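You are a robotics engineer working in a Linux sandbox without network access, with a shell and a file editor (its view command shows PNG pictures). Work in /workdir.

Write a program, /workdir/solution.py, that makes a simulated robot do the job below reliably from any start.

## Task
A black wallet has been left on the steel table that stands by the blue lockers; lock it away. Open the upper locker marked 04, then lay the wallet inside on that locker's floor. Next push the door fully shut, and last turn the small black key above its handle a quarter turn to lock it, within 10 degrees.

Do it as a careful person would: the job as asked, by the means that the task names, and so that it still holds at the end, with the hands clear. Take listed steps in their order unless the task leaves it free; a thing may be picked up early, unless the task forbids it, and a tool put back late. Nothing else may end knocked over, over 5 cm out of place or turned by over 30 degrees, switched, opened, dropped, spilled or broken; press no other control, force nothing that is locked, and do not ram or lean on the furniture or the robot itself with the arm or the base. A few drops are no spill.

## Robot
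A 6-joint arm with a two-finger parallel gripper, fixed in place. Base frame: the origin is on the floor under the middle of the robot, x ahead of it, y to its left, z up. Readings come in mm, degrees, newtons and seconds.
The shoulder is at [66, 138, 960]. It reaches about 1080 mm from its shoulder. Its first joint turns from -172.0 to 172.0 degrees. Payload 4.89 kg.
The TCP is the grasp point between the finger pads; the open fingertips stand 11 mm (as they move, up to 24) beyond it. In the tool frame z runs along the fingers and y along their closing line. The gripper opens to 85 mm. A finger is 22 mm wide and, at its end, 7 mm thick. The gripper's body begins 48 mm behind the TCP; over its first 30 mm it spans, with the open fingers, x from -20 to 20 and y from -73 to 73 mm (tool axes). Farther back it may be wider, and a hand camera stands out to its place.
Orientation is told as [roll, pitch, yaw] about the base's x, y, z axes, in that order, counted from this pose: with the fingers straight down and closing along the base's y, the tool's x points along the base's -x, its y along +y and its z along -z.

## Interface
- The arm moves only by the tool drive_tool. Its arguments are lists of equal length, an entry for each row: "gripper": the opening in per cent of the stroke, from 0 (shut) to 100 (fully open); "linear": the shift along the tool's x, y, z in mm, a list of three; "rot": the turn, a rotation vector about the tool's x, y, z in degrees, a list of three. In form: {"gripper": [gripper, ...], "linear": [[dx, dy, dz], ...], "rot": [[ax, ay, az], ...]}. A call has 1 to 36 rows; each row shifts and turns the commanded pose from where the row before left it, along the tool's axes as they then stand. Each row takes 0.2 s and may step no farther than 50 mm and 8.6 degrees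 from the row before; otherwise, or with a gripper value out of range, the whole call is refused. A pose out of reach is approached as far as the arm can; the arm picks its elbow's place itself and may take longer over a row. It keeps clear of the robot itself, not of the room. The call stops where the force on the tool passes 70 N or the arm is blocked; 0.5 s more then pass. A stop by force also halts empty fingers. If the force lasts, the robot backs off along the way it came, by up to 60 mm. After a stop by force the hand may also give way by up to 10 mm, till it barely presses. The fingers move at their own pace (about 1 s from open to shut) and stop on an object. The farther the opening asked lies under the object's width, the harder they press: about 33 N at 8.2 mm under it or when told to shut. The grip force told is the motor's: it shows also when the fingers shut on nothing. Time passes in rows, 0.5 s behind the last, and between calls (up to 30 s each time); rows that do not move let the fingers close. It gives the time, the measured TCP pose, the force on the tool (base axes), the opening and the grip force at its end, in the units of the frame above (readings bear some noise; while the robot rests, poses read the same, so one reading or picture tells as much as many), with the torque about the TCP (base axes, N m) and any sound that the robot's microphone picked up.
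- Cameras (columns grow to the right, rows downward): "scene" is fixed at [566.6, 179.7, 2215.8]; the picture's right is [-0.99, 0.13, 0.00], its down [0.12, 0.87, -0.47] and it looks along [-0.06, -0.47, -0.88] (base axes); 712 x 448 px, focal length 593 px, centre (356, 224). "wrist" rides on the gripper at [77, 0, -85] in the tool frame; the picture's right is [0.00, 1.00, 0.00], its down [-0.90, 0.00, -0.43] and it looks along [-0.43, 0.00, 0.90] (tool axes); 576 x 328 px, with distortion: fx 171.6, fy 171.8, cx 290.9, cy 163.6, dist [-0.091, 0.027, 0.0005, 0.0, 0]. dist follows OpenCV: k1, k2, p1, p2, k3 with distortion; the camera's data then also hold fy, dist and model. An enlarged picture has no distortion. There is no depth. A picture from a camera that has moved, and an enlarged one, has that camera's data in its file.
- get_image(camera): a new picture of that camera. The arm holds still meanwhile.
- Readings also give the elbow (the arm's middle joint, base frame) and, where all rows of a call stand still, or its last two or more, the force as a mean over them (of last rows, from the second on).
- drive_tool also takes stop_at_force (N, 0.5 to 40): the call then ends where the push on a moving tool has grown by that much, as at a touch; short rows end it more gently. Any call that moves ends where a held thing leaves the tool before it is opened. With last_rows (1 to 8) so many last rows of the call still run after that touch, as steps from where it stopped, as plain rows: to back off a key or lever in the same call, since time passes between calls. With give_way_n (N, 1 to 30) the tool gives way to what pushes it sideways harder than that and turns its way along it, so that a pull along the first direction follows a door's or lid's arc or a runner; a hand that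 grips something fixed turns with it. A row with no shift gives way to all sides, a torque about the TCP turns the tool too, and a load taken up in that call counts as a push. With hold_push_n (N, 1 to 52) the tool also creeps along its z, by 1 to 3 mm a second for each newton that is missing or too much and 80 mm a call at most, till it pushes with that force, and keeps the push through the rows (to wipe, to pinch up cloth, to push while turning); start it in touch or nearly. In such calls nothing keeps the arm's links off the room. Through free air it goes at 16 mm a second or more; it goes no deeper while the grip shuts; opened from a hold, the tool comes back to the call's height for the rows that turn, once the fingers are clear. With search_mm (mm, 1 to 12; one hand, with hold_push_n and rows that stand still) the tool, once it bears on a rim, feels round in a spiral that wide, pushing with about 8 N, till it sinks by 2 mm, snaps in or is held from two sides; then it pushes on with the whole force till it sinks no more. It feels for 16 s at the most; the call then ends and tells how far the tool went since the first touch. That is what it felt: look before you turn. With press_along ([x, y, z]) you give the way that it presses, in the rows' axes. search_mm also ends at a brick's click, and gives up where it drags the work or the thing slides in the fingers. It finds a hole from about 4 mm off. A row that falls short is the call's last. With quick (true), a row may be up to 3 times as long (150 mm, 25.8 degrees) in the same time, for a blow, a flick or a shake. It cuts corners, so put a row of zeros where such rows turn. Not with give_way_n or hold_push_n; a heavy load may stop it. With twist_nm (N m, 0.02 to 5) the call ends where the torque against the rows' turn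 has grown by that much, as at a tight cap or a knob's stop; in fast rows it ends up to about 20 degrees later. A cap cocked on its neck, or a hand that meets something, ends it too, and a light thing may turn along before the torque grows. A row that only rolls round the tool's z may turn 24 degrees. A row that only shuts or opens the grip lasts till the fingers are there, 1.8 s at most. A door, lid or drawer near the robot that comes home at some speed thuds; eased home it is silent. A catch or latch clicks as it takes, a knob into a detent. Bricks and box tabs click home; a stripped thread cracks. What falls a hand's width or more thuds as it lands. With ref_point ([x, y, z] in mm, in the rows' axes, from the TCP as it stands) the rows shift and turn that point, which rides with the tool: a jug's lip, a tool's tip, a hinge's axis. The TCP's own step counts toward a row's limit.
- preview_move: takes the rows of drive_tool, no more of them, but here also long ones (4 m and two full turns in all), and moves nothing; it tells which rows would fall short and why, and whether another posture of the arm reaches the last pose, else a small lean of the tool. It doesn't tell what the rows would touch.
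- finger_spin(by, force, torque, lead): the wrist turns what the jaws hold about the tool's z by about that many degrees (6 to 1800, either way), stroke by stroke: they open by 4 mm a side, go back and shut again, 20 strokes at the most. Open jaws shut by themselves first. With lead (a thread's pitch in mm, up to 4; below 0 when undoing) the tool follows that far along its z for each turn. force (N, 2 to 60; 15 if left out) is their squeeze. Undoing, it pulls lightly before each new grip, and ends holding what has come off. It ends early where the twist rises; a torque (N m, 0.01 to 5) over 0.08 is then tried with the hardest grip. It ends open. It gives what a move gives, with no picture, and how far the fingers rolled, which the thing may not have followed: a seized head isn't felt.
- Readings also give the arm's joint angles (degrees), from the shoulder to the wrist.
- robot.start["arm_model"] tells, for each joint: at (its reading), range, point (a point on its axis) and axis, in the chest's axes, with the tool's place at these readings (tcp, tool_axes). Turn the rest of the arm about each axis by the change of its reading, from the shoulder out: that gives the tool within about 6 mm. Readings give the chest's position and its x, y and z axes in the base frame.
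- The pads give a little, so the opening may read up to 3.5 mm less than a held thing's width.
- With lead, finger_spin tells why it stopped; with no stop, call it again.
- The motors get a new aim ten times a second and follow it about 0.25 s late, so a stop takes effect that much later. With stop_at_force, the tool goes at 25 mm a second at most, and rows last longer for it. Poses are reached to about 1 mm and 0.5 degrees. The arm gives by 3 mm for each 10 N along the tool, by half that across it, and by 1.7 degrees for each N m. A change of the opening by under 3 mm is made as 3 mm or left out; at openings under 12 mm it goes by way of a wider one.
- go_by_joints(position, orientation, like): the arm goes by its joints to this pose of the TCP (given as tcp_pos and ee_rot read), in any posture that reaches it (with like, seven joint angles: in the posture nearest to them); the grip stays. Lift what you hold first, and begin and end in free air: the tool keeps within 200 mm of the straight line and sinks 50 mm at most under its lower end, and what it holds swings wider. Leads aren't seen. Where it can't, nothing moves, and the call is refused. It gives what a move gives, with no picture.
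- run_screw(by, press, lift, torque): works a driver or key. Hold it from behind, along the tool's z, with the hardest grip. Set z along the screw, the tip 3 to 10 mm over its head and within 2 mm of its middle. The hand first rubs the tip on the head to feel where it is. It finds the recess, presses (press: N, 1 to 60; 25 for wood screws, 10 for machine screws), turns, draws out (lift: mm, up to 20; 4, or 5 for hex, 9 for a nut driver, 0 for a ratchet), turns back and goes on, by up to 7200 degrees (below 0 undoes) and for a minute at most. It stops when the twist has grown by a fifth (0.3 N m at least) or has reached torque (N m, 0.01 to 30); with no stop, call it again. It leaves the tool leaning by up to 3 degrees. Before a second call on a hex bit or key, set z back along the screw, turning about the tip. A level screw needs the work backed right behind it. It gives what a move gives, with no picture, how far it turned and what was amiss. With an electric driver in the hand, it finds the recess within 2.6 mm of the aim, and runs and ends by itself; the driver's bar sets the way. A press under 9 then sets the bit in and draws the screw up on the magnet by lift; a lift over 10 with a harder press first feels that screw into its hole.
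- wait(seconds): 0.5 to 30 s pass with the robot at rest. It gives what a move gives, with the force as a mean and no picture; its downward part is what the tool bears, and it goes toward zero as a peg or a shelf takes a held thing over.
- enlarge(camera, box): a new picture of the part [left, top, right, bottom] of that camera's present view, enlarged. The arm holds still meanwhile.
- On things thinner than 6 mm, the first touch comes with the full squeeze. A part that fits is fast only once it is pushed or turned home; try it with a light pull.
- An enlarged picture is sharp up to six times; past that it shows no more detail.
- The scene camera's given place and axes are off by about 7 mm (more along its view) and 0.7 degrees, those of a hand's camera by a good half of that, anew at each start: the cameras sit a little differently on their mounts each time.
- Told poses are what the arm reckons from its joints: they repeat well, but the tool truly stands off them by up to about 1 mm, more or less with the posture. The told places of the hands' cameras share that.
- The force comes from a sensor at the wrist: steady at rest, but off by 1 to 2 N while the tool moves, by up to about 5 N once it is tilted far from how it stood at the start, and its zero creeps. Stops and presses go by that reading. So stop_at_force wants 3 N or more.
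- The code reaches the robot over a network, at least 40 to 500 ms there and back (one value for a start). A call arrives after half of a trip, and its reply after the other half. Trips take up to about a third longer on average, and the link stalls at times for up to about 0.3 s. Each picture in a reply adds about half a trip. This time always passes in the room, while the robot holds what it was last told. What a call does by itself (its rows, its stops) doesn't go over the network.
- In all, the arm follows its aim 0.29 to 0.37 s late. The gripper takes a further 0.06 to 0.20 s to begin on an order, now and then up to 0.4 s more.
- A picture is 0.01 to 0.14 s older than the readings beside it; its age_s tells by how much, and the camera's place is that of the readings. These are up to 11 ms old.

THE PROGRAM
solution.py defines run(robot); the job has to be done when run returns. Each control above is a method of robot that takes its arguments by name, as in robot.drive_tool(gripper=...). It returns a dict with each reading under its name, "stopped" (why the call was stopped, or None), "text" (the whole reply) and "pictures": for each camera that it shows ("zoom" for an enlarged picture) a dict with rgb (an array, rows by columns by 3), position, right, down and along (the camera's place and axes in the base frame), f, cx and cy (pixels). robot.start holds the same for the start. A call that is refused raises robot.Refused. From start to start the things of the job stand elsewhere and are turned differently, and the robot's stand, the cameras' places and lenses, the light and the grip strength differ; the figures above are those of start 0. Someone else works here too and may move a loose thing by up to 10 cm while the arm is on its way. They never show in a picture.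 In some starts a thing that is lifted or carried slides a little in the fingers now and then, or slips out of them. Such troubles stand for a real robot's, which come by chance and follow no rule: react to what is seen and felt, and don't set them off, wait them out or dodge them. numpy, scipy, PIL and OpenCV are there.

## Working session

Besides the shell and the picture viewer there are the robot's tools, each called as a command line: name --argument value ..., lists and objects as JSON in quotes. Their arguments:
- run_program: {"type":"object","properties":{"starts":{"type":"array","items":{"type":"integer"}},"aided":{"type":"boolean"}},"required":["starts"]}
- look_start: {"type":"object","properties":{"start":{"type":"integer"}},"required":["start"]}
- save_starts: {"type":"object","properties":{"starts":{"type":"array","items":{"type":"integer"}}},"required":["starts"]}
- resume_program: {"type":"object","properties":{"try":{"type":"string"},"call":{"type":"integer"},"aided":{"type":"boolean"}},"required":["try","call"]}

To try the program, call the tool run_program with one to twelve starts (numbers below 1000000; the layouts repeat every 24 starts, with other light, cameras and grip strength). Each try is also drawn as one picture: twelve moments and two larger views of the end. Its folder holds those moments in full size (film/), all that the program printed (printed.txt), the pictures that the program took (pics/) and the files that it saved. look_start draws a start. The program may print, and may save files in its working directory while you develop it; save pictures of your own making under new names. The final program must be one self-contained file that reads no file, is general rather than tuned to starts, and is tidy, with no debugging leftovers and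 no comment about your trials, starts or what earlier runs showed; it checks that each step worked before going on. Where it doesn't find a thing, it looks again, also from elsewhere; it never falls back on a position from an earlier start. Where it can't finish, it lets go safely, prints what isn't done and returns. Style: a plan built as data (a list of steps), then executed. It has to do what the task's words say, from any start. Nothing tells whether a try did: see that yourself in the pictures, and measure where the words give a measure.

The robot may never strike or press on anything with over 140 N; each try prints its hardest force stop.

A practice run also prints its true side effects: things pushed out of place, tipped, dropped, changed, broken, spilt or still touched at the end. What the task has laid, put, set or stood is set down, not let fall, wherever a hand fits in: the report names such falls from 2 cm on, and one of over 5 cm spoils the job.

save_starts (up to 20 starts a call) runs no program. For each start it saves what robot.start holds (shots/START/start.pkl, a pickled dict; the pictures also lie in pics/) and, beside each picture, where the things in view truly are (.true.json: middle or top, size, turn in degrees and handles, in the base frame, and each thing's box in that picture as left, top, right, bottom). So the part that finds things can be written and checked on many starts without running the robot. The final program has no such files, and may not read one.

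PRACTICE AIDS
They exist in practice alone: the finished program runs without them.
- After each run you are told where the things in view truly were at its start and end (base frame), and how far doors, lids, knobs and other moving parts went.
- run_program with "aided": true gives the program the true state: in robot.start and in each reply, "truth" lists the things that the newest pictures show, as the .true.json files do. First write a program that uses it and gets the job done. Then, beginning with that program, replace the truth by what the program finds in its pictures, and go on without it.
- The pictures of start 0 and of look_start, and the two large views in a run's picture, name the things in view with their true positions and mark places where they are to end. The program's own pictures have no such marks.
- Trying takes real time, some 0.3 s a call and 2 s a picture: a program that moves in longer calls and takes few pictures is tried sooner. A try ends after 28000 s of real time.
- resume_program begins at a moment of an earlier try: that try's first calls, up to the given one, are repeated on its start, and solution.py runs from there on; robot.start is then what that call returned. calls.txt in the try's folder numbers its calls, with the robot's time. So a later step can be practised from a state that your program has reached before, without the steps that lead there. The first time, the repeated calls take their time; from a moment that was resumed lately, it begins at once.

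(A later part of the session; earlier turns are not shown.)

```bash
cd /workdir && ls && ls src dev runs && cat src/10_head.py
```

```text
__pycache__
dev
pics
runs
shots
solution.py
src
start0
survey.py
survey2.py
dev:
__pycache__
base.py
build.sh
devsay.py
dry.py
exp1.py
exp2.py
fake.py
mont.py
off1.py
off2.py
off3.py
plan.py
tools.py

runs:
003_start0
004_start0
005_start0
006_start4
007_start4
008_start4
009_start4
010_start4

src:
10_head.py
20_plan.py
30_arm.py
"""Lock the wallet away in locker 04.

The wallet is wider than the gripper opens, so it is slid over the table's
edge, pinched by its faces, set on the front of the locker's floor and slid in.

Lengths are in mm and angles in degrees.  Furniture is described in the locker
frame: its origin lies on the floor under the hinge of door 04, x runs into the
locker, y to the left and z up.  Where that frame stands is found by camera.
"""
from collections import namedtuple

import cv2
import numpy as np
from scipy import ndimage, optimize
from scipy.spatial.transform import Rotation

UP = np.array([0.0, 0.0, 1.0])
TOOL_DOWN = np.diag([-1.0, 1.0, -1.0])
TOOL_LEVEL = np.array([[0.0, 0.0, 1.0], [0.0, -1.0, 0.0], [1.0, 0.0, 0.0]])

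# The hand.
STROKE = 85.0
TIP_REACH = 24.0                # shut fingertips beyond the TCP
TIP_HALF = (11.0, 7.0)          # half the shut fingertips, along tool x and y

# The furniture and the wallet.
DOOR_WIDTH, DOOR_THICKNESS, DOOR_PITCH = 258.0, 20.0, 300.0
LOCKER_FLOOR, DOOR_TOP = 935.0, 1781.0
HANDLE = np.array([-42.0, -226.0, 1338.0])
KEY = np.array([-27.0, -226.0, 1442.0])
TABLE_TOP, TABLE_FRONT, TABLE_BACK = 880.0, -90.0, 340.0
TABLE_RIGHT, TABLE_LEFT = -1110.0, -315.0
WALLET = np.array([110.0, 92.0, 18.0])

ROOM_BOXES = [
    ((0, 450), (0, 330), (0, 1800)),                # left pair of lockers
    ((0, 450), (-279, -DOOR_WIDTH), (0, 1800)),     # right side wall
    ((0, 450), (-279, 0), (0, LOCKER_FLOOR)),       # locker under 04
    ((-50, 0), (62, 86), (1280, 1460)),             # neighbour's handle and key
    ((TABLE_FRONT, TABLE_BACK), (TABLE_RIGHT, TABLE_LEFT), (840, TABLE_TOP)),
    ((-10, TABLE_BACK), (TABLE_RIGHT, TABLE_LEFT), (0, 840)),
    ((-300, 450), (345, 500), (0, 2400)),           # side wall of the room
    ((450, 600), (-2500, 500), (0, 2400)),          # back wall
    ((-2000, -1250), (-2500, 900), (0, 2400)),      # cabinet across the aisle
]
ROOM_RODS = [
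    ((120, -650, 1065), (120, -650, 1210), 16),     # spray nozzle
    ((120, -650, 1215), (350, -950, 1215), 14),     # its pipe
    ((260, -1030, 880), (260, -1030, 1050), 45),    # bottle
    ((30, -970, 870), (30, -970, 880), 30),         # spray button
]
DOOR_BOXES = [
    ((0, DOOR_THICKNESS), (-DOOR_WIDTH, 0), (LOCKER_FLOOR, DOOR_TOP)),
    ((-50, 0), (-236, -216), (1280, 1460)),         # handle and key
    ((20, 45), (-240, -212), (1400, 1460)),         # lock
]
STAND_BOXES = [((-140, 170), (-205, 180), (0, 810)),            # base frame
               ((-115, 25), (-260, -120), (1520, 1630))]
STAND_RODS = [((-80, -172, 800), (-72, -180, 1520), 32)]


class Failed(Exception):
    """A step did not work out."""


# ---------------------------------------------------------------- geometry

def unit(v):
    v = np.asarray(v, float)
    return v / np.linalg.norm(v, axis=-1, keepdims=True)


def dot(a, b):
    return (a * b).sum(-1)


def vec(*parts):
    return np.stack(np.broadcast_arrays(*parts), -1).astype(float)


def spin(points, degrees):
    """Points turned about the vertical."""
    points = np.asarray(points, float)
    c, s = np.cos(np.radians(degrees)), np.sin(np.radians(degrees))
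    x, y, z = points[..., 0], points[..., 1], points[..., 2]
    return vec(c * x - s * y, s * x + c * y, z)


def angle_between(a, b):
    return np.degrees(Rotation.from_matrix(a.T @ b).magnitude())


def box_distance(points, box):
    gaps = [np.maximum(low - points[..., i], points[..., i] - high)
            for i, (low, high) in enumerate(box)]
    outside = np.sqrt(sum(np.maximum(gap, 0) ** 2 for gap in gaps))
    return outside + np.minimum(np.maximum.reduce(gaps), 0)


def rod_distance(points, a, b, radius):
    a, b = np.array(a, float), np.array(b, float)
    along = np.clip((points - a) @ (b - a) / ((b - a) @ (b - a)), 0, 1)
    return np.linalg.norm(points - a - along[..., None] * (b - a), axis=-1) - radius


class Frame:
    """Where the locker frame stands in the base frame."""

    def __init__(self, x, y, yaw):
        self.origin, self.yaw = np.array([x, y, 0.0]), yaw

    def point(self, local):
        return self.origin + spin(local, self.yaw)

    def way(self, local):
        return spin(local, self.yaw)

    def local(self, point):
        return spin(point - self.origin, -self.yaw)

    def on_door(self, local, opened):
        return self.point(spin(local, -opened))

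    def tool(self, yaw=0.0, pitch=0.0, roll=0.0):
        """Tool axes, counted from: pointing into the locker, camera on top."""
        angles = vec(yaw + self.yaw, pitch, roll)
        turns = Rotation.from_euler("ZYX", angles.reshape(-1, 3), degrees=True)
        return (turns.as_matrix() @ TOOL_LEVEL).reshape(angles.shape[:-1] + (3, 3))


def tip_at(point, axes, toward):
    """TCP that brings the shut fingertips, moving toward, to touch at point."""
    lead = np.einsum("...ij,...i->...j", axes, np.broadcast_to(toward, axes.shape[:-1]))
    corner = vec(TIP_HALF[0] * np.clip(5 * lead[..., 0], -1, 1),
                 TIP_HALF[1] * np.clip(5 * lead[..., 1], -1, 1), TIP_REACH)
    return point - np.einsum("...ij,...j->...i", axes, corner)
```

```bash
cd /workdir && cat src/20_plan.py
```

```text
# ---------------------------------------------------------------- planning

class Kinematics:
    """The arm in closed form, with the wrist bent so that the hand hangs low."""

    JOINTS = [0, 1, 3, 4, 5, 6]

    def __init__(self, start):
        model = start["arm_model"]
        point = np.array(model["point"])[self.JOINTS]
        axis = unit(np.array(model["axis"])[self.JOINTS])
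        flat = point - np.outer(point @ axis[1], axis[1])
        self.base = point[0] + start["chest position"]
        self.upper = np.linalg.norm(flat[2] - flat[1])
        self.fore = np.linalg.norm(flat[3] - flat[2])
        self.offset = (point[4] - point[0]) @ axis[1]
        self.link = abs((point[5] - point[4]) @ axis[4])
        self.hand = (model["tcp"] - point[4]) @ axis[5]
        self.low, self.high = np.array(model["range"])[self.JOINTS].T
        self.low[2] = 10                    # stay off the stretched elbow

    def forward(self, joints):
        j = np.radians(np.atleast_2d(joints)).T[:, :, None]
        out = np.hstack([np.cos(j[0]), np.sin(j[0]), 0 * j[0]])
        side = np.cross(UP, out)

        def leaning(angle):
            return out * np.sin(angle) + UP * np.cos(angle)

        elbow = self.base + self.upper * leaning(j[1])
        fore = elbow + self.fore * leaning(j[1] + j[2])
        link = leaning(j[1] + j[2] - j[3] + np.pi / 2)
        wrist = fore + self.offset * side + self.link * link
        z = side * np.cos(j[4]) + np.cross(side, link) * np.sin(j[4])
        x = -link * np.cos(j[5]) - np.cross(z, link) * np.sin(j[5])
        return dict(out=out, side=side, elbow=elbow, fore=fore, link=link, wrist=wrist,
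                    tcp=wrist + self.hand * z, axes=np.stack([x, np.cross(z, x), z], -1))

    def inverse(self, tcp, axes):
        """Joint angles for tool poses; NaN where out of reach."""
        x, z = axes[..., 0], axes[..., 2]
        wrist = tcp - self.hand * z - self.base
        with np.errstate(invalid="ignore", divide="ignore"):
            j0 = (np.arctan2(wrist[..., 1], wrist[..., 0])
                  - np.arcsin(self.offset / np.hypot(wrist[..., 0], wrist[..., 1])))
            out = vec(np.cos(j0), np.sin(j0), 0)
            side = np.cross(UP, out)
            link = unit(np.cross(side, z))
            fore = wrist - self.link * link
            ahead, up = dot(fore, out), fore[..., 2]
            j2 = np.arccos((ahead ** 2 + up ** 2 - self.upper ** 2 - self.fore ** 2)
                           / (2 * self.upper * self.fore))
            j1 = np.arctan2(ahead, up) - np.arctan2(self.fore * np.sin(j2),
                                                    self.upper + self.fore * np.cos(j2))
            j3 = j1 + j2 + np.pi / 2 - np.arctan2(dot(link, out), link[..., 2])
            j4 = -np.arccos(dot(z, side))
            j5 = np.arctan2(-dot(x, np.cross(z, link)), -dot(x, link))
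        joints = np.degrees(vec(j0, j1, j2, j3, j4, j5))
        joints[..., 3] = (joints[..., 3] - self.low[3] + 10) % 360 + self.low[3] - 10
        return joints


def beads(a, b, radius, count):
    return [(a + (b - a) * t, radius) for t in np.linspace(0, 1, count)]


def packed(balls):
    return np.stack([c for c, _ in balls], 1), np.array([r for _, r in balls])


def hand_balls(opening, fingers=True, wallet=False):
    """The hand, and what it holds, as balls in the tool frame."""
    balls = [((84, 0, -99), 26), ((55, 0, -110), 18), ((-45, 0, -125), 20), ((0, 0, -65), 25)]
    for s in (-1, 1):
        balls.append(((0, s * (34 + opening / 5), -60), 22))
        if fingers:
            balls += [((0, s * (opening / 2 + 16), -30), 17),
                      ((0, s * (opening / 2 + 4), -5), 13),
                      ((0, s * (opening / 2 + 2), 12), 12)]
    if wallet:
        balls += [((63 * np.cos(a), 0, 45 + 63 * np.sin(a)), 12)
                  for a in np.radians(np.arange(0, 360, 24))]
    return balls


class Planner:
    """Finds hand angles and paths that keep the arm off the room and itself."""

    def __init__(self, kinematics):
        self.kin = kinematics
        self.frame = None
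        self.door = 0.0
        self.random = np.random.default_rng(0)

    def clearance(self, joints, hand, door=None):
        """The least room left, in mm; a degree short of a joint's end counts 3."""
        shape = np.shape(joints)[:-1]
        joints = np.reshape(joints, (-1, 6))
        door = np.broadcast_to(self.door if door is None else door, shape).reshape(-1, 1)
        result = np.full(len(joints), -500.0)
        valid = ~np.isnan(joints).any(1)
        if valid.any():
            result[valid] = self._clearance(joints[valid], hand, door[valid])
        return result.reshape(shape)

    def _clearance(self, joints, hand, door):
        kin, f = self.kin, self.kin.forward(joints)
        side, z = f["side"], f["axes"][..., 2]
        base, corner = kin.base + 0 * side, f["wrist"] - kin.link * f["link"]
        inner = (beads(base + 138 * side, f["elbow"] + 138 * side, 55, 7)
                 + beads(f["elbow"] - 5 * side, f["elbow"] + 150 * side, 62, 3)
                 + beads(f["elbow"], f["fore"], 44, 7))
        outer = (beads(corner - 20 * f["link"], f["wrist"], 45, 3)
                 + beads(f["wrist"] - 20 * z, f["tcp"] - 95 * z, 43, 5)
                 + [(f["tcp"] + f["axes"] @ np.array(c, float), r) for c, r in hand])
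        points, radii = packed(inner + beads(f["fore"] - 15 * side, corner, 45, 3) + outer)
        gaps = ([box_distance(points, box) for box in STAND_BOXES]
                + [rod_distance(points, *rod) for rod in STAND_RODS])
        local = self.frame.local(points)
        on_door = spin(local, door)
        gaps += ([box_distance(local, box) for box in ROOM_BOXES]
                 + [rod_distance(local, *rod) for rod in ROOM_RODS]
                 + [box_distance(on_door, box) for box in DOOR_BOXES])
        a, a_radii = packed(outer)
        b, b_radii = packed(inner[:-2] + beads(base - 150 * UP, base + 20 * UP, 68, 3))
        squares = dot(a, a)[:, :, None] + dot(b, b)[:, None] - 2 * a @ b.transpose(0, 2, 1)
        self.dev = gaps, radii, np.sqrt(np.abs(squares)) - a_radii[:, None] - b_radii, joints, dot(f["wrist"] - base, f["out"]) - 70  # DEV
        return np.minimum.reduce([
            (np.minimum.reduce(gaps) - radii).min(1),
            (np.sqrt(np.abs(squares)) - a_radii[:, None] - b_radii).min((1, 2)),
            3 * np.minimum(joints - kin.low, kin.high - joints).min(1),
            6 * (75 - np.abs(np.abs(joints[:, 4]) - 87)),       # off the straight wrist
            dot(f["wrist"] - base, f["out"]) - 70])

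    def choose(self, motion, hand, enough=30.0, least=4.0, **ranges):
        """Settings of a motion that leave room and lie near the liked ones.

        Each range is (low, liked, high).  motion(**settings) gives TCP places,
        tool axes and the door's angle along the motion."""
        low, liked, high = np.array(list(ranges.values()), float).T
        span = np.maximum(high - low, 1e-9)
        tries = np.vstack([liked, self.random.uniform(low, high, (600, len(low)))])
        for width in (0.15, 0.08, 0.05, 0.03, 0.0):
            tcp, axes, door = motion(**dict(zip(ranges, tries.T[:, :, None])))
            joints = self.kin.inverse(tcp, axes)
            jump = np.nan_to_num(np.abs(np.diff(joints, axis=1)), nan=99).max((1, 2), initial=0)
            room = np.minimum(self.clearance(joints, hand, door).min(1), 3 * (45 - jump))
            odd = np.nan_to_num(np.abs(joints[..., 3] - joints[..., 1] - joints[..., 2] + 100).max(1))
            score = (np.minimum(room, enough) - np.maximum(odd - 60, 0) / 8
                     - 12 * np.linalg.norm((tries - liked) / span, axis=1))
            order = np.argsort(-score)[:10]
            best, best_room = tries[order[0]], room[order[0]]
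            near = np.repeat(tries[order], 15, 0)
            near += width * (self.random.normal(size=near.shape) * span + liked - near)
            tries = np.vstack([tries[order], np.clip(near, low, high)])
        settings = dict(zip(ranges, best))
        tcp, axes, door = motion(**dict(zip(ranges, best[:, None])))
        axes = np.broadcast_to(axes, tcp.shape + (3,))
        dev_choice(self, settings, best_room, tcp, axes, door, hand)  # DEV
        if best_room < least:
            raise Failed("the arm has no room for that")
        return tcp, axes, settings

    def crossing(self, start, hand):
        """Two postures in open space, either side of the straight wrist."""
        liked = np.array([self.frame.yaw - 50, -15, 95, 20, 22, 0])
        tries = liked + self.random.uniform(-1, 1, (1500, 6)) * [45, 30, 35, 40, 0, 20]
        pairs = np.stack([tries, tries * [1, 1, 1, 1, -1, 1]], 1)
        room = np.minimum(self.clearance(pairs, hand).min(1), 60)
        return pairs[np.argmax(room - 0.05 * np.abs(tries - (liked + start) / 2).sum(1))]

    def route(self, start, goal, hand, level=False):
        """Joint waypoints from start to goal; with level, the hand stays level."""
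        ends = np.array([start, goal])
        end_room = np.maximum(self.clearance(ends, hand), -20)
        for margin in (45.0, 28.0, 15.0, 6.0):
            def free(a, b):
                steps = np.linspace(a, b, int(np.abs(b - a).max() / 2.5) + 2)
                away = np.abs(steps[:, None] - ends).max(2)
                need = np.minimum(margin, (end_room - 3 + away * margin / 50).min(1))
                return (self.clearance(steps, hand) >= need).all()

            path = self._grow(ends, free, level)
            if path is not None:
                return self._shorten(path, free)
        raise Failed("there is no free path for the arm")

    def _grow(self, ends, free, level):
        """Two random trees, grown from both ends until they meet."""
        if free(*ends):
            return list(ends)
        low = np.maximum(ends.min(0) - [50, 35, 45, 50, 50, 30], self.kin.low)
        high = np.minimum(ends.max(0) + [50, 35, 45, 50, 50, 30], self.kin.high)
        trees = [[[ends[0]]], [[ends[1]]]]

        def nearest(tree, joints):
            return min(tree, key=lambda path: np.abs(path[-1] - joints).sum())

        for turn in range(400):
            mine, other = trees[turn % 2], trees[1 - turn % 2]
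            target = self.random.uniform(low, high)
            if level:
                target[3], target[5] = target[1] + target[2] - 90, ends[0][5]
            path = nearest(mine, target)
            step = target - path[-1]
            node = path[-1] + step * min(1, self.random.uniform(8, 40) / np.abs(step).max())
            if free(path[-1], node):
                mine.append(path + [node])
                rest = nearest(other, node)
                if free(node, rest[-1]):
                    whole = mine[-1] + rest[::-1]
                    return whole[::-1] if turn % 2 else whole
        return None

    def _shorten(self, path, free):
        for _ in range(40):
            if len(path) < 3:
                break
            i, k = sorted(self.random.choice(len(path) - 1, 2, replace=False))
            a, b = (path[n] + (path[n + 1] - path[n]) * self.random.random() for n in (i, k))
            if free(path[i], path[k + 1]):
                path = path[:i + 1] + path[k + 1:]
            elif free(a, b):
                path = path[:i + 1] + [a, b] + path[k + 1:]
        return path
```

```bash
cd /workdir && cat src/30_arm.py && cat dev/exp2.py
```

```text
# ---------------------------------------------------------------- the robot

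class Arm:
    """The robot's controls, by absolute poses."""

    def __init__(self, robot):
        self.robot, self.reading = robot, robot.start
        self.asked = min(self.opening, STROKE)

    @property
    def tcp(self):
        return np.array(self.reading["tcp_pos"], float)

    @property
    def axes(self):
        turn = Rotation.from_euler("xyz", self.reading["ee_rot"], degrees=True)
        return turn.as_matrix() @ TOOL_DOWN

    @property
    def joints(self):
        return np.array(self.reading["joint angles"], float)[Kinematics.JOINTS]

    @property
    def opening(self):
        return self.reading["opening"]

    @property
    def force(self):
        return np.array(self.reading["contact_force"], float)

    def _rows(self, rows, **options):
        """Run rows of (shift, turn); tells whether they were stopped."""
        for first in range(0, len(rows), 36):
            shifts, turns = zip(*rows[first:first + 36])
            self.reading = self.robot.drive_tool(
                gripper=[100 * self.asked / STROKE] * len(shifts),
                linear=np.round(shifts, 3).tolist(), rot=np.round(turns, 4).tolist(), **options)
            dev_say(self, options)  # DEV
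            if self.reading["stopped"]:
                return True
        return False

    def follow(self, places, axes, pace=40.0, rest=0, **options):
        """Go through poses, pace mm a row at most; tells whether it was stopped."""
        here, held, rows = self.tcp, self.axes, []
        for place, wanted in zip(places, axes):
            turn = Rotation.from_matrix(held.T @ wanted).as_rotvec(degrees=True)
            count = int(max(np.linalg.norm(place - here) / pace, np.linalg.norm(turn) / 8)) + 1
            step = Rotation.from_rotvec(turn / count, degrees=True).as_matrix()
            for _ in range(count):
                rows.append((held.T @ (place - here) / count, turn / count))
                held = held @ step
            here = place
        return self._rows(rows + [(np.zeros(3), np.zeros(3))] * rest, **options)

    def move(self, place, axes=None, pace=30.0, within=6.0, **options):
        """Go straight to a pose through free air, and check the arrival."""
        axes = self.axes if axes is None else axes
        for _ in range(3):
            if self.follow([place], [axes], pace, **options):
                raise Failed("the hand met something: " + self.reading["stopped"])
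            if np.linalg.norm(self.tcp - place) < within and angle_between(self.axes, axes) < within:
                return
        raise Failed("the arm falls short of its aim")

    def shift(self, step, pace=30.0, **options):
        return self.follow([self.tcp + step], [self.axes], pace, **options)

    def touch(self, step, force=5.0, pace=3.0):
        """Go gently until something is felt; tells whether it was."""
        return self.shift(step, pace, stop_at_force=force)

    def grip(self, opening):
        self.asked = opening
        self._rows([(np.zeros(3), np.zeros(3))])

    def settle(self):
        """The force at rest."""
        self.reading = self.robot.wait(seconds=0.5)
        return self.force

    def swap_posture(self, place, axes, joints):
        turn = Rotation.from_matrix(axes @ TOOL_DOWN).as_euler("xyz", degrees=True)
        self.reading = self.robot.go_by_joints(
            position=place.tolist(), orientation=turn.tolist(),
            like=np.insert(joints, 2, 0).tolist())
        dev_say(self, "joints")  # DEV

    def picture(self, camera="wrist"):
        return self.robot.get_image(camera=camera)["pictures"][camera]

    def close_up(self, box, camera="wrist"):
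        return self.robot.enlarge(camera=camera, box=box)["pictures"]["zoom"]


SHUT, TIPLESS = hand_balls(0), hand_balls(0, fingers=False)
IN = np.array([1.0, 0, 0])
def clear_of_handle(h): return h+260*(h>1240)
class Job:
    def __init__(self,robot):
        self.robot=robot; self.arm=Arm(robot); self.kin=Kinematics(robot.start); self.plan=Planner(self.kin)
        self.frame=self.plan.frame=DEV['frame']=dev_frame(robot.start)
    def truth(self):
        r=self.robot.get_image(camera='wrist'); T=dev_truth(r)
        out={k:(v.get('now'),) if 'now' in v else (np.round(self.frame.local(np.array(v['centre']))).tolist(),v['yaw']-self.frame.yaw,v['tilt']) for k,v in T.items() if 'left' not in k and 'floor' not in k}
        print('   TRUTH',out); return T
    def zoom(self,P,wd=160):
        sc=self.robot.start['pictures']['scene']
        d=P-sc['position']; u=sc['cx']+sc['f']*(d@sc['right'])/(d@sc['along']); v=sc['cy']+sc['f']*(d@sc['down'])/(d@sc['along'])
        u=np.clip(u,wd/2,712-wd/2); v=np.clip(v,wd*.32,448-wd*.32)
        self.arm.close_up([int(u-wd/2),int(v-wd*.31),int(u+wd/2),int(v+wd*.31)],'scene')
    def travel(self,place,axes,hand,level=False):
        self.travel_joints(self.kin.inverse(place,axes),hand,level)
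        if np.linalg.norm(self.arm.tcp-place)>1.5: self.arm.move(place,axes)
    def travel_joints(self,goal,hand,level=False):
        arm=self.arm
        path=self.plan.route(arm.joints,goal,hand,level)
        joints=[]
        for a,b in zip(path,path[1:]):
            length=np.linalg.norm(np.diff(self.kin.forward(np.linspace(a,b,9))['tcp'],axis=0),axis=1).sum()
            joints+=list(np.linspace(a,b,int(max(np.abs(b-a).max()/5,length/36))+2)[1:])
        f=self.kin.forward(np.array(joints)); print('   route',len(path),len(joints))
        if arm.follow(f['tcp'],f['axes'],48): raise Failed('stopped')
        print('   joint error',np.round(arm.joints-goal,1))
    def start(self):
        arm,F=self.arm,self.frame
        a,b=self.plan.crossing(arm.joints,hand_balls(85)); print(a,self.plan.clearance(np.array([arm.joints,a,b]),hand_balls(85)))
        self.travel_joints(a,hand_balls(85)); f=self.kin.forward(b)
        arm.swap_posture(f['tcp'][0],f['axes'][0],b)
    def pull(self):
        arm,F=self.arm,self.frame
        t=np.linspace(0,1,16); top=45
        def motion(pitch,tilt,yaw,lag):
            opened=np.r_[0,top*t,top]+0*pitch; s=opened/top
            R=F.tool(yaw+lag*s-opened,pitch+tilt*s)
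            back=np.r_[65,0*t,55][:,None]
            return F.on_door(HANDLE,opened)-back*R[...,2],R,opened
        P,R,_=self.plan.choose(motion,hand_balls(25,False),enough=22,pitch=(-15,0,15),tilt=(-15,0,15),yaw=(-15,0,15),lag=(0,0,45))
        arm.asked=45
        self.travel(P[0],R[0],hand_balls(45)); arm.move(P[1],R[1],15); arm.grip(0)
        arm.follow(P[2:-1],R[2:-1],7,rest=1); arm.grip(45); arm.move(P[-1],R[-1]); self.plan.door=top; self.truth()
    def swing(self,top=88):
        arm,F=self.arm,self.frame; t=np.linspace(0,1,10); th0=self.plan.door
        def motion(height,pitch,tilt,first,last,roll):
            s=np.r_[0,t,1]+0*pitch; opened=th0+(top-th0)*s
            heading=first+(last-first)*s
            R=F.tool(heading-opened,pitch+tilt*s,roll); lean=np.radians(np.minimum(heading,90))
            spot=vec(DOOR_THICKNESS+30*np.cos(lean)+np.r_[35,0*t,30],30*np.sin(lean)-DOOR_WIDTH,clear_of_handle(height))
            return tip_at(F.on_door(spot,opened),R,F.way(spin(-IN,-opened))),R,opened
        P,R,_=self.plan.choose(motion,TIPLESS,enough=25,height=(1020,1200,1450),pitch=(-30,0,30),tilt=(-20,0,20),first=(50,75,170),last=(60,100,185),roll=(-150,60,150))
        arm.asked=0
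        self.travel(P[0],R[0],SHUT); self.truth()
        arm.follow(P[1:-1],R[1:-1],9,rest=1); arm.move(P[-1],R[-1]); self.plan.door=top; self.truth(); self.arm.picture('scene')
    def look(self):
        F=self.frame
        def motion(x,y,z,yaw,pitch):
            return F.point(vec(x,y,z)),F.tool(yaw,pitch),self.plan.door
        P,R,_=self.plan.choose(motion,hand_balls(85),enough=45,x=(-150,-80,-30),y=(-700,-560,-450),z=(1020,1060,1150),yaw=(-50,-10,10),pitch=(30,45,55))
        self.arm.asked=85
        self.travel(P[0],R[0],hand_balls(85)); T=self.truth()
        return F.local(np.array(T['wallet']['centre']))
    def drag(self,a,b):
        arm,F=self.arm,self.frame; t=np.linspace(0,1,6)[:,None]
        def motion(yaw,pitch,roll):
            pts=np.vstack([a+22*UP,a+(b-a)*t,b+30*UP]); R=F.tool(yaw+0*pts[:,0],pitch,roll)
            return tip_at(F.point(pts),R,-UP),R,self.plan.door
        P,R,_=self.plan.choose(motion,TIPLESS,yaw=(-60,0,40),pitch=(22,42,55),roll=(-90,0,90))
        arm.grip(0); self.travel(P[0],R[0],SHUT)
        if not arm.touch(-30*UP,4): raise Failed('no touch')
        arm.shift(F.way(b-a),10,hold_push_n=7,press_along=(arm.axes.T@-UP).tolist())
        arm.shift(35*UP); self.truth()
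    def pinch_poses(self,c,yaw,roll,edge,back):
        F=self.frame
        R=F.tool(yaw+0*back,0,roll); a=np.radians(yaw)
        d=(c[...,0]-edge+3+11*np.abs(np.sin(a)))/np.cos(a)+TIP_REACH
        return F.point(c)-(d+back)[...,None]*R[...,2],R
    def fetch(self):
        arm,F=self.arm,self.frame
        w=self.look()
        def motion(y,yaw):
            P,R=self.pinch_poses(vec(TABLE_FRONT+16,y,889),yaw,90,TABLE_FRONT,np.array([75,40,0.])); return P,R,self.plan.door
        _,_,s=self.plan.choose(motion,hand_balls(50,False),y=(-750,-450,-420),yaw=(-40,0,0))
        self.drag(w+[0,0,9],np.array([TABLE_FRONT+16,s['y'],898]))
        w=F.local(np.array(self.truth()['wallet']['centre']))
        P,R=self.pinch_poses(w,s['yaw'],90,TABLE_FRONT,np.array([75,0.]))
        arm.asked=50; self.travel(P[0],R[0],hand_balls(50)); self.truth(); arm.move(P[1],R[1],12); self.zoom(arm.tcp)
        arm.grip(0); self.truth(); arm.shift(75*UP,15); T=self.truth(); self.zoom(arm.tcp)
        self.held=arm.axes.T@(np.array(T['wallet']['centre'])-arm.tcp); print('held',self.held)
    def lay(self):
        arm,F=self.arm,self.frame
        t=np.linspace(0,1,6)
        def motion(y,yaw,side,high,swing):
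            R=F.tool(yaw+swing*(1-t),0,90)
            return tip_at(F.point(vec(-3-118*(1-t),y+side*(1-t),LOCKER_FLOOR+34+high*(1-t*t))),R,F.way(IN)),R,self.plan.door
        H=hand_balls(18,False,wallet=True)
        P,R,s=self.plan.choose(motion,H,enough=22,y=(-150,-135,-115),yaw=(-15,0,20),side=(-120,-10,40),high=(0,0,350),swing=(-40,0,40))
        self.travel(P[0],R[0],H,level=True); arm.follow(P[1:],R[1:],25); arm.move(P[-1],R[-1]); self.truth()
        if not arm.touch(-40*UP,3,2): raise Failed('no floor')
        self.zoom(arm.tcp); self.truth()
        arm.grip(45); self.truth(); arm.shift(-55*arm.axes[:,2],15); T=self.truth()
        w=F.local(np.array(T['wallet']['centre']))
        a=w+[8,0,9]; self.drag(a,np.array([122,-130,a[2]]))
        def motion(x,y,z,yaw,pitch):
            return F.point(vec(x,y,z)),F.tool(yaw,pitch),self.plan.door
        P,R,_=self.plan.choose(motion,hand_balls(85),enough=30,x=(-80,-20,30),y=(-170,-140,-110),z=(1000,1030,1100),yaw=(-20,0,30),pitch=(10,25,40))
        self.arm.asked=85
        self.travel(P[0],R[0],hand_balls(85)); T=self.truth()
    def shut(self):
        arm,F=self.arm,self.frame; t=np.linspace(0,1,14); th0=self.plan.door
        def motion(height,pitch,end_pitch,first,last,roll):
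            s=np.r_[0,t,1]+0*pitch; opened=th0*(1-s)
            R=F.tool(first-th0+(last-first+th0)*s,pitch+(end_pitch-pitch)*s,roll)
            spot=vec(-np.r_[35,0*t,50],-228,clear_of_handle(height))
            return tip_at(F.on_door(spot,opened),R,F.way(spin(IN,-opened))),R,opened
        P,R,_=self.plan.choose(motion,TIPLESS,enough=25,height=(1000,1180,1450),pitch=(-35,0,35),end_pitch=(-25,0,25),first=(20,65,88),last=(-25,0,20),roll=(-150,0,150))
        arm.grip(0)
        self.travel(P[0],R[0],SHUT); self.truth(); self.arm.picture('scene')
        arm.follow(P[1:-2],R[1:-2],9); self.truth()
        arm.follow([P[-2]+F.way(6*IN)],[R[-2]],2,stop_at_force=15); self.truth()
        arm.shift(0*IN,hold_push_n=20,rest=5,press_along=(arm.axes.T@F.way(IN)).tolist())
        print('gap',F.local(arm.tcp)-F.local(P[-2]))
        arm.move(P[-1],R[-1]); self.plan.door=0; self.truth()
    def lock(self):
        arm,F=self.arm,self.frame
        R=F.tool(); p=F.point(KEY-[9,0,0])
        arm.asked=35
        self.travel(p-50*R[:,2],R,hand_balls(35)); self.truth(); arm.move(p,R,10); arm.settle(); dev_say(arm); arm.grip(0); arm.settle(); dev_say(arm); self.truth()
        for r in (-10,-30,-60,-85,-90,-94,-98):
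            arm.follow([p],[F.tool(0,0,r)],twist_nm=.5); self.truth()
        arm.grip(35); arm.shift(-70*R[:,2]); self.truth()
        self.travel(p-90*R[:,2],R,hand_balls(35)); self.truth()
def run(robot):
    j=Job(robot)
    for n in 'start pull swing fetch lay shut lock'.split():
        print('##',n); getattr(j,n)()
```

```bash
cd /workdir && cat dev/devsay.py dev/build.sh dev/dry.py dev/tools.py dev/base.py dev/mont.py; nproc; free -g
```

```text
DEV = {}
def dev_say(a, tag=''):
    l=a.reading; F=DEV.get('frame')
    p=np.array(l['tcp_pos']); f=np.array(l['contact_force']); R=a.axes
    if F is not None: p=F.local(p); f=spin(f,-F.yaw); R=spin(R.T,-F.yaw).T
    e=Rotation.from_matrix(R@TOOL_LEVEL.T).as_euler('ZYX',degrees=True)
    extra=[x for x in l['text'].split('\n') if x.split(':')[0] not in ('t','tcp_pos','ee_rot','contact_force','wrist_torque','opening','grip_force','joint angles','elbow','chest position','chest axes') and not x.startswith('joints allow')]
    print('  %.1f p%s e%s F%s T%s o%.1f/%.0f q%s %s %s'%(l['t'],np.round(p,1).tolist(),np.round(e,1).tolist(),np.round(f,1).tolist(),np.round(a.axes.T@l['wrist_torque'],2).tolist(),l['opening'],l['grip_force'],np.round(a.joints).astype(int).tolist(),tag or '',' | '.join(extra)[:260]))
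def dev_truth(reading):
    return {x['name']:x for x in reading['truth']}
def dev_frame(start):
    T=dev_truth(start); a=T['top right locker key']['axis']; p=T['top right locker door']['pivot']
    return Frame(p[0],p[1],np.degrees(np.arctan2(-a[1],-a[0])))
import warnings; warnings.simplefilter('ignore')
def dev_choice(pl,settings,room,tcp,axes,door,hand):
    q=pl.kin.inverse(tcp,axes); why='unreachable'
    if not np.isnan(q).any():
        pl.clearance(q,hand,door); gaps,radii,own,j,reach=pl.dev
        names='stand head pole leftlk rwall lowlk h02 table ped wall back cab nozzle pipe bottle button door handle cam'.split()
        G=np.array(gaps)-radii; k,i,b=np.unravel_index(G.argmin(),G.shape); lim=3*np.minimum(j-pl.kin.low,pl.kin.high-j)
        why=min([(G.min(),f'{names[k]} ball{b-28} at{i}'),(own.min(),'self'),(lim.min(),'j%d'%(lim.min(0).argmin()+1)),((6*(75-np.abs(np.abs(j[:,4])-87))).min(),'j5s'),(reach.min(),'reach')])[1]
    print('   choose',' '.join('%s=%.0f'%kv for kv in settings.items()),'room %.0f'%room,why,'q',np.round(q[0]).tolist() if why!='unreachable' else '')
#!/bin/bash
# build.sh [experiment file]
cd /workdir
if [ -n "$1" ]; then cat $(ls src/*.py | grep -v 90_) dev/devsay.py "$1" > solution.py; else cat src/*.py dev/devsay.py > solution.py; fi
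python3 -m py_compile solution.py
# kinematic dry run of the manipulation plan on all layouts
import sys,time,io,contextlib; sys.path.insert(0,'/workdir/dev')
import numpy as np,pickle,json
from scipy.spatial.transform import Rotation
G={}; exec(compile(open('/workdir/solution.py').read(),'solution.py','exec'),G)
class Fake:
    class Refused(Exception): pass
    def __init__(s,n):
        s.start=pickle.load(open(f'/workdir/shots/{n}/start.pkl','rb')); s.things=json.load(open(f'/workdir/shots/{n}/pics/000_scene.true.json'))['things']
        s.start['truth']=s.things; s.r=dict(s.start); s.K=G['Kinematics'](s.start); s.q=np.array(s.start['joint angles'])[s.K.JOINTS]
        f=s.K.forward(s.q); s.p,s.R=f['tcp'][0],f['axes'][0]; s.rows=0; s.w=[t for t in s.things if t['name']=='wallet'][0]; s.hold=None
    def out(s,stop=None):
        q=s.K.inverse(s.p,s.R)
        f=s.K.forward(s.q)
        if s.q[4]>0:
            from scipy.optimize import least_squares
            def e(x):
                f=s.K.forward(x); return np.r_[f['tcp'][0]-s.p,200*(f['axes'][0]-s.R).ravel()]
            q=least_squares(e,s.q).x
        s.q=q
        if s.hold is not None: s.w['centre']=(s.p+s.R@s.hold).tolist()
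        s.r.update(tcp_pos=s.p.copy(),ee_rot=Rotation.from_matrix(s.R@G['TOOL_DOWN']).as_euler('xyz',degrees=True),stopped=stop,text=''); s.r['joint angles']=np.insert(s.q,2,0); s.r['pictures']={'wrist':0,'scene':0,'zoom':0}
        return dict(s.r)
    def drive_tool(s,gripper,linear,rot,**k):
        p0=s.p.copy()
        for l,r in zip(linear,rot):
            assert np.linalg.norm(l)<=50 and np.linalg.norm(r)<=8.6
            s.p=s.p+s.R@l*(0.7 if 'stop_at_force' in k else 1); s.R=s.R@Rotation.from_rotvec(r,degrees=True).as_matrix(); s.rows+=1
            if s.q[4]>0: s.out()
        if 'hold_push_n' in k: s.w['centre']=(np.array(s.w['centre'])+s.p-p0).tolist()
        if gripper[-1]==0 and abs(s.R[2,1])>.99 and np.linalg.norm(s.p-s.w['centre'])<70 and s.hold is None and abs(s.p[2]-889)<3: s.hold=s.R.T@(s.w['centre']-s.p)
        if gripper[-1]>0: s.hold=None
        return s.out('touch' if 'stop_at_force' in k else None)
    def go_by_joints(s,position,orientation,like):
        s.q=np.array(like)[s.K.JOINTS]; f=s.K.forward(s.q); s.p,s.R=f['tcp'][0],f['axes'][0]; return s.out()
    def wait(s,**k): return s.out()
    get_image=enlarge=wait
if __name__=='__main__':
    for n in map(int,sys.argv[1:]):
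        b=io.StringIO(); t=time.time(); f=Fake(n); err=''
        with contextlib.redirect_stdout(b):
            try: G['run'](f)
            except G['Failed'] as e: err='FAILED '+str(e)
        print('=====',n,'%.0fs'%(time.time()-t),f.rows,'rows',err)
        cur=''
        for l in b.getvalue().split('\n'):
            if l.startswith('##'): cur=l[3:]
            if 'choose' in l: print('  ',cur,l[9:].split(' q ')[0],end='')
            if 'route' in l: print(' |',l.strip())
        print()
import sys,json,pickle,glob
sys.path.insert(0,'/workdir/dev')
from base import *
def loadpic(f):
    c=json.load(open(f.replace('.png','.json')))
    c={k:(np.array(v) if isinstance(v,list) else v) for k,v in c.items()}
    c['rgb']=cv2.imread(f)[:,:,::-1].copy(); return c
def shot(s): return pickle.load(open(f'/workdir/shots/{s}/start.pkl','rb'))
def truth(s): return true_frame(json.load(open(f'/workdir/shots/{s%24}/pics/000_scene.true.json')))
def rect(c,F,plane,val,ur,vr,res,grid=50):
    # plane 'x': u = -y (right), v = -z ; plane 'z': u=-y, v=-x ; plane 'y': u=x, v=-z
    us=np.arange(ur[0],ur[1],res*np.sign(ur[1]-ur[0])); vs=np.arange(vr[0],vr[1],res*np.sign(vr[1]-vr[0]))
    U,V=np.meshgrid(us,vs); C=np.full_like(U,val,dtype=float)
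    L={'x':(C,U,V),'z':(V,U,C),'y':(U,C,V)}[plane]
    P=np.stack(L,-1)@F.M.T+F.o
    uv=project(c,P).astype(np.float32); uv[(P-c['position'])@c['along']<1]=-10
    im=cv2.remap(c['rgb'][:,:,::-1],uv[...,0],uv[...,1],cv2.INTER_CUBIC)
    im=np.clip((im/255.)**.7*255,0,255).astype(np.uint8)
    if grid:
        for g in np.arange(np.ceil(min(ur)/grid)*grid,max(ur),grid):
            x=int(round(abs(g-ur[0])/res)); im[::4,min(x,im.shape[1]-1)]=(0,255,255); cv2.putText(im,str(int(g)),(x+1,10),0,.33,(255,255,255),1)
        for g in np.arange(np.ceil(min(vr)/grid)*grid,max(vr),grid):
            y=int(round(abs(g-vr[0])/res)); im[min(y,im.shape[0]-1),::4]=(0,255,255); cv2.putText(im,str(int(g)),(0,y-1),0,.33,(255,255,255),1)
    return im
def tri(obs):
    A=np.zeros((3,3));b=np.zeros(3)
    for c,uv in obs:
        d=unit(rays(c,uv)); M=np.eye(3)-np.outer(d,d); A+=M; b+=M@c['position']
    return np.linalg.solve(A,b)
import numpy as np, cv2, pickle
from scipy.spatial.transform import Rotation as Rot
UP=np.array([0,0,1.])
R0=np.diag([-1.,1,-1])
def unit(v):
    v=np.asarray(v,float); return v/np.linalg.norm(v)
def turn(axis,deg): return Rot.from_rotvec(unit(axis)*np.radians(deg)).as_matrix()
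def rpy2R(r): return Rot.from_euler('xyz',r,degrees=True).as_matrix()@R0
def R2rpy(R):
    import warnings
    with warnings.catch_warnings():
        warnings.simplefilter('ignore')
        return Rot.from_matrix(R@R0).as_euler('xyz',degrees=True)
def aim(z,x):
    z=unit(z); x=np.asarray(x,float); x=unit(x-z*(x@z)); return np.column_stack([x,np.cross(z,x),z])
class Kin:
    def __init__(s,start):
        m=start['arm_model']; s.idx=[0,1,3,4,5,6]
        c=np.array(start['chest position'])
        s.at=np.array(m['at'])[s.idx]; s.rng=np.array(m['range'])[s.idx]
        s.pt=np.array(m['point'])[s.idx]+c; s.ax=np.array([unit(a) for a in np.array(m['axis'])[s.idx]])
        s.tcp=np.array(m['tcp'])+c; s.R=Rot.from_matrix(np.array(m['tool_axes']).T).as_matrix()
    def chain(s,q):
        R=np.eye(3);t=np.zeros(3);P=[];A=[];T=[]
        for i in range(6):
            P.append(R@s.pt[i]+t);A.append(R@s.ax[i])
            r=cv2.Rodrigues(s.ax[i]*np.radians(q[i]-s.at[i]))[0]
            t=t+R@(s.pt[i]-r@s.pt[i]);R=R@r;T.append((R,t))
        return np.array(P),np.array(A),R@s.tcp+t,R@s.R,T
    def ik(s,p,R,q):
        q=np.array(q,float)
        for _ in range(80):
            P,A,pp,RR,_=s.chain(q)
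            e=np.r_[(p-pp)/300,cv2.Rodrigues(R@RR.T)[0].ravel()]
            if np.linalg.norm(e)<1e-4: return q
            J=np.vstack([np.cross(A,pp-P).T/300,A.T])
            d=np.linalg.solve(J.T@J+1e-4*np.eye(6),J.T@e)
            q+=np.degrees(d*min(1,.4/np.abs(d).max()))
        return None
class Arm:
    def __init__(s,robot):
        s.r=robot; s.last=robot.start; s.grip=s.last['opening']/85*100; s.grip=min(s.grip,100); s.log=[]; s.n=0
    @property
    def p(s): return np.array(s.last['tcp_pos'])
    @property
    def R(s): return rpy2R(s.last['ee_rot'])
    @property
    def q(s): return np.array(s.last['joint angles'])[[0,1,3,4,5,6]]
    def say(s,tag=''):
        l=s.last
        print(tag,'t',l['t'],'p',l['tcp_pos'],'r',l['ee_rot'],'F',l['contact_force'],'T',l['wrist_torque'],'o',l['opening'],l['grip_force'],'q',np.round(s.q).tolist(),'STOP:%s'%l['stopped'] if l['stopped'] else '', [x for x in l['text'].split('\n') if 'sound' in x.lower() or 'heard' in x.lower()])
    def path(s,poses,grip=None,mm=40,deg=8,tag='',**kw):
        if grip is not None: s.grip=grip
        p,R=s.p,s.R; rows=[]
        for pt,Rt in poses:
            pt=np.asarray(pt,float)
            rv=Rot.from_matrix(R.T@Rt).as_rotvec()
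            n=max(1,int(np.ceil(max(np.linalg.norm(pt-p)/mm,np.degrees(np.linalg.norm(rv))/deg))))
            d=(pt-p)/n; dR=Rot.from_rotvec(rv/n).as_matrix()
            for i in range(n):
                rows.append(((R.T@d).tolist(),np.degrees(rv/n).tolist())); R=R@dR
            p=pt
        for i in range(0,len(rows),36):
            c=rows[i:i+36]
            s.last=s.r.drive_tool(gripper=[s.grip]*len(c),linear=[a for a,b in c],rot=[b for a,b in c],**kw)
            if s.last['stopped']: break
        s.say(tag)
        return s.last
    def go(s,p,R=None,**kw): return s.path([(p,s.R if R is None else R)],**kw)
    def hand(s,g,tag='hand'):
        s.grip=g; s.last=s.r.drive_tool(gripper=[g],linear=[[0,0,0]],rot=[[0,0,0]]); s.say(tag)
    def joints(s,p,R,q,tag='joints'):
        s.last=s.r.go_by_joints(position=list(map(float,p)),orientation=R2rpy(R).tolist(),like=[float(q[0]),float(q[1]),0.]+[float(x) for x in q[2:]]); s.say(tag)
    def pic(s,cam='wrist',box=None):
        r=s.r.get_image(camera=cam) if box is None else s.r.enlarge(camera=cam,box=box)
        return r['pictures']['zoom' if box is not None else cam]
class Frame:
    def __init__(s,o,yaw):
        s.o=np.array([o[0],o[1],0.]); s.M=turn(UP,yaw); s.yaw=yaw
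    def P(s,*v): return s.o+s.M@np.array(v,float).ravel()
    def V(s,*v): return s.M@np.array(v,float).ravel()
    def loc(s,p): return (np.asarray(p)-s.o)@s.M
def true_frame(truth):
    T={x['name']:x for x in (truth['things'] if isinstance(truth,dict) else truth)}
    a=T['top right locker key']['axis']
    return Frame(T['top right locker door']['pivot'],np.degrees(np.arctan2(-a[1],-a[0]))),T
def tool(F,pitch,yaw=0,roll=0):
    return F.M@turn(UP,yaw)@turn([0,1,0],pitch)@aim([1,0,0],UP)@turn([0,0,1],roll)
def project(c,P):
    d=np.asarray(P,float)-c['position']; z=d@c['along']; x=d@c['right']/z; y=d@c['down']/z
    if 'dist' in c:
        k1,k2,p1,p2,k3=c['dist']; r2=x*x+y*y; k=1+k1*r2+k2*r2*r2+k3*r2**3
        x,y=x*k+2*p1*x*y+p2*(r2+2*x*x),y*k+p1*(r2+2*y*y)+2*p2*x*y
    return np.stack([c['cx']+c['f']*x,c['cy']+c.get('fy',c['f'])*y],-1)
def rays(c,uv):
    uv=np.asarray(uv,float); xy=np.stack([(uv[...,0]-c['cx'])/c['f'],(uv[...,1]-c['cy'])/c.get('fy',c['f'])],-1)
    if 'dist' in c:
        sh=xy.shape
        xy=cv2.undistortPointsIter(xy.reshape(-1,1,2),np.eye(3),np.array(c['dist']),None,None,(3,50,1e-9)).reshape(sh)
    return xy[...,:1]*c['right']+xy[...,1:]*c['down']+c['along']
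def boxat(c,P,w,h):
    u,v=project(c,P); H,W=c['rgb'].shape[:2]
    u=np.clip(u,w/2,W-w/2); v=np.clip(v,h/2,H-h/2)
    return [int(u-w/2),int(v-h/2),int(u+w/2),int(v+h/2)]
import sys,cv2,numpy as np
out=sys.argv[1]; cols=int(sys.argv[2]); w=int(sys.argv[3]); fs=sys.argv[4:]
h=int(w*0.63); ims=[]
for f in fs:
    im=cv2.imread(f); s=min(w/im.shape[1],h/im.shape[0]); im=cv2.resize(im,None,fx=s,fy=s,interpolation=cv2.INTER_AREA if s<1 else cv2.INTER_CUBIC)
    c=np.zeros((h,w,3),np.uint8); c[:im.shape[0],:im.shape[1]]=im[:h,:w]
    cv2.putText(c,'/'.join([f.split('/')[-3] if f.count('/')>1 else '',f.split('/')[-1]]),(4,14),0,.45,(0,255,255),1); ims.append(c)
while len(ims)%cols: ims.append(np.zeros((h,w,3),np.uint8))
cv2.imwrite(out,np.vstack([np.hstack(ims[i:i+cols]) for i in range(0,len(ims),cols)]))
2
               total        used        free      shared  buff/cache   available
Mem:               3           0           3           0           0           3
Swap:              0           0           0
```

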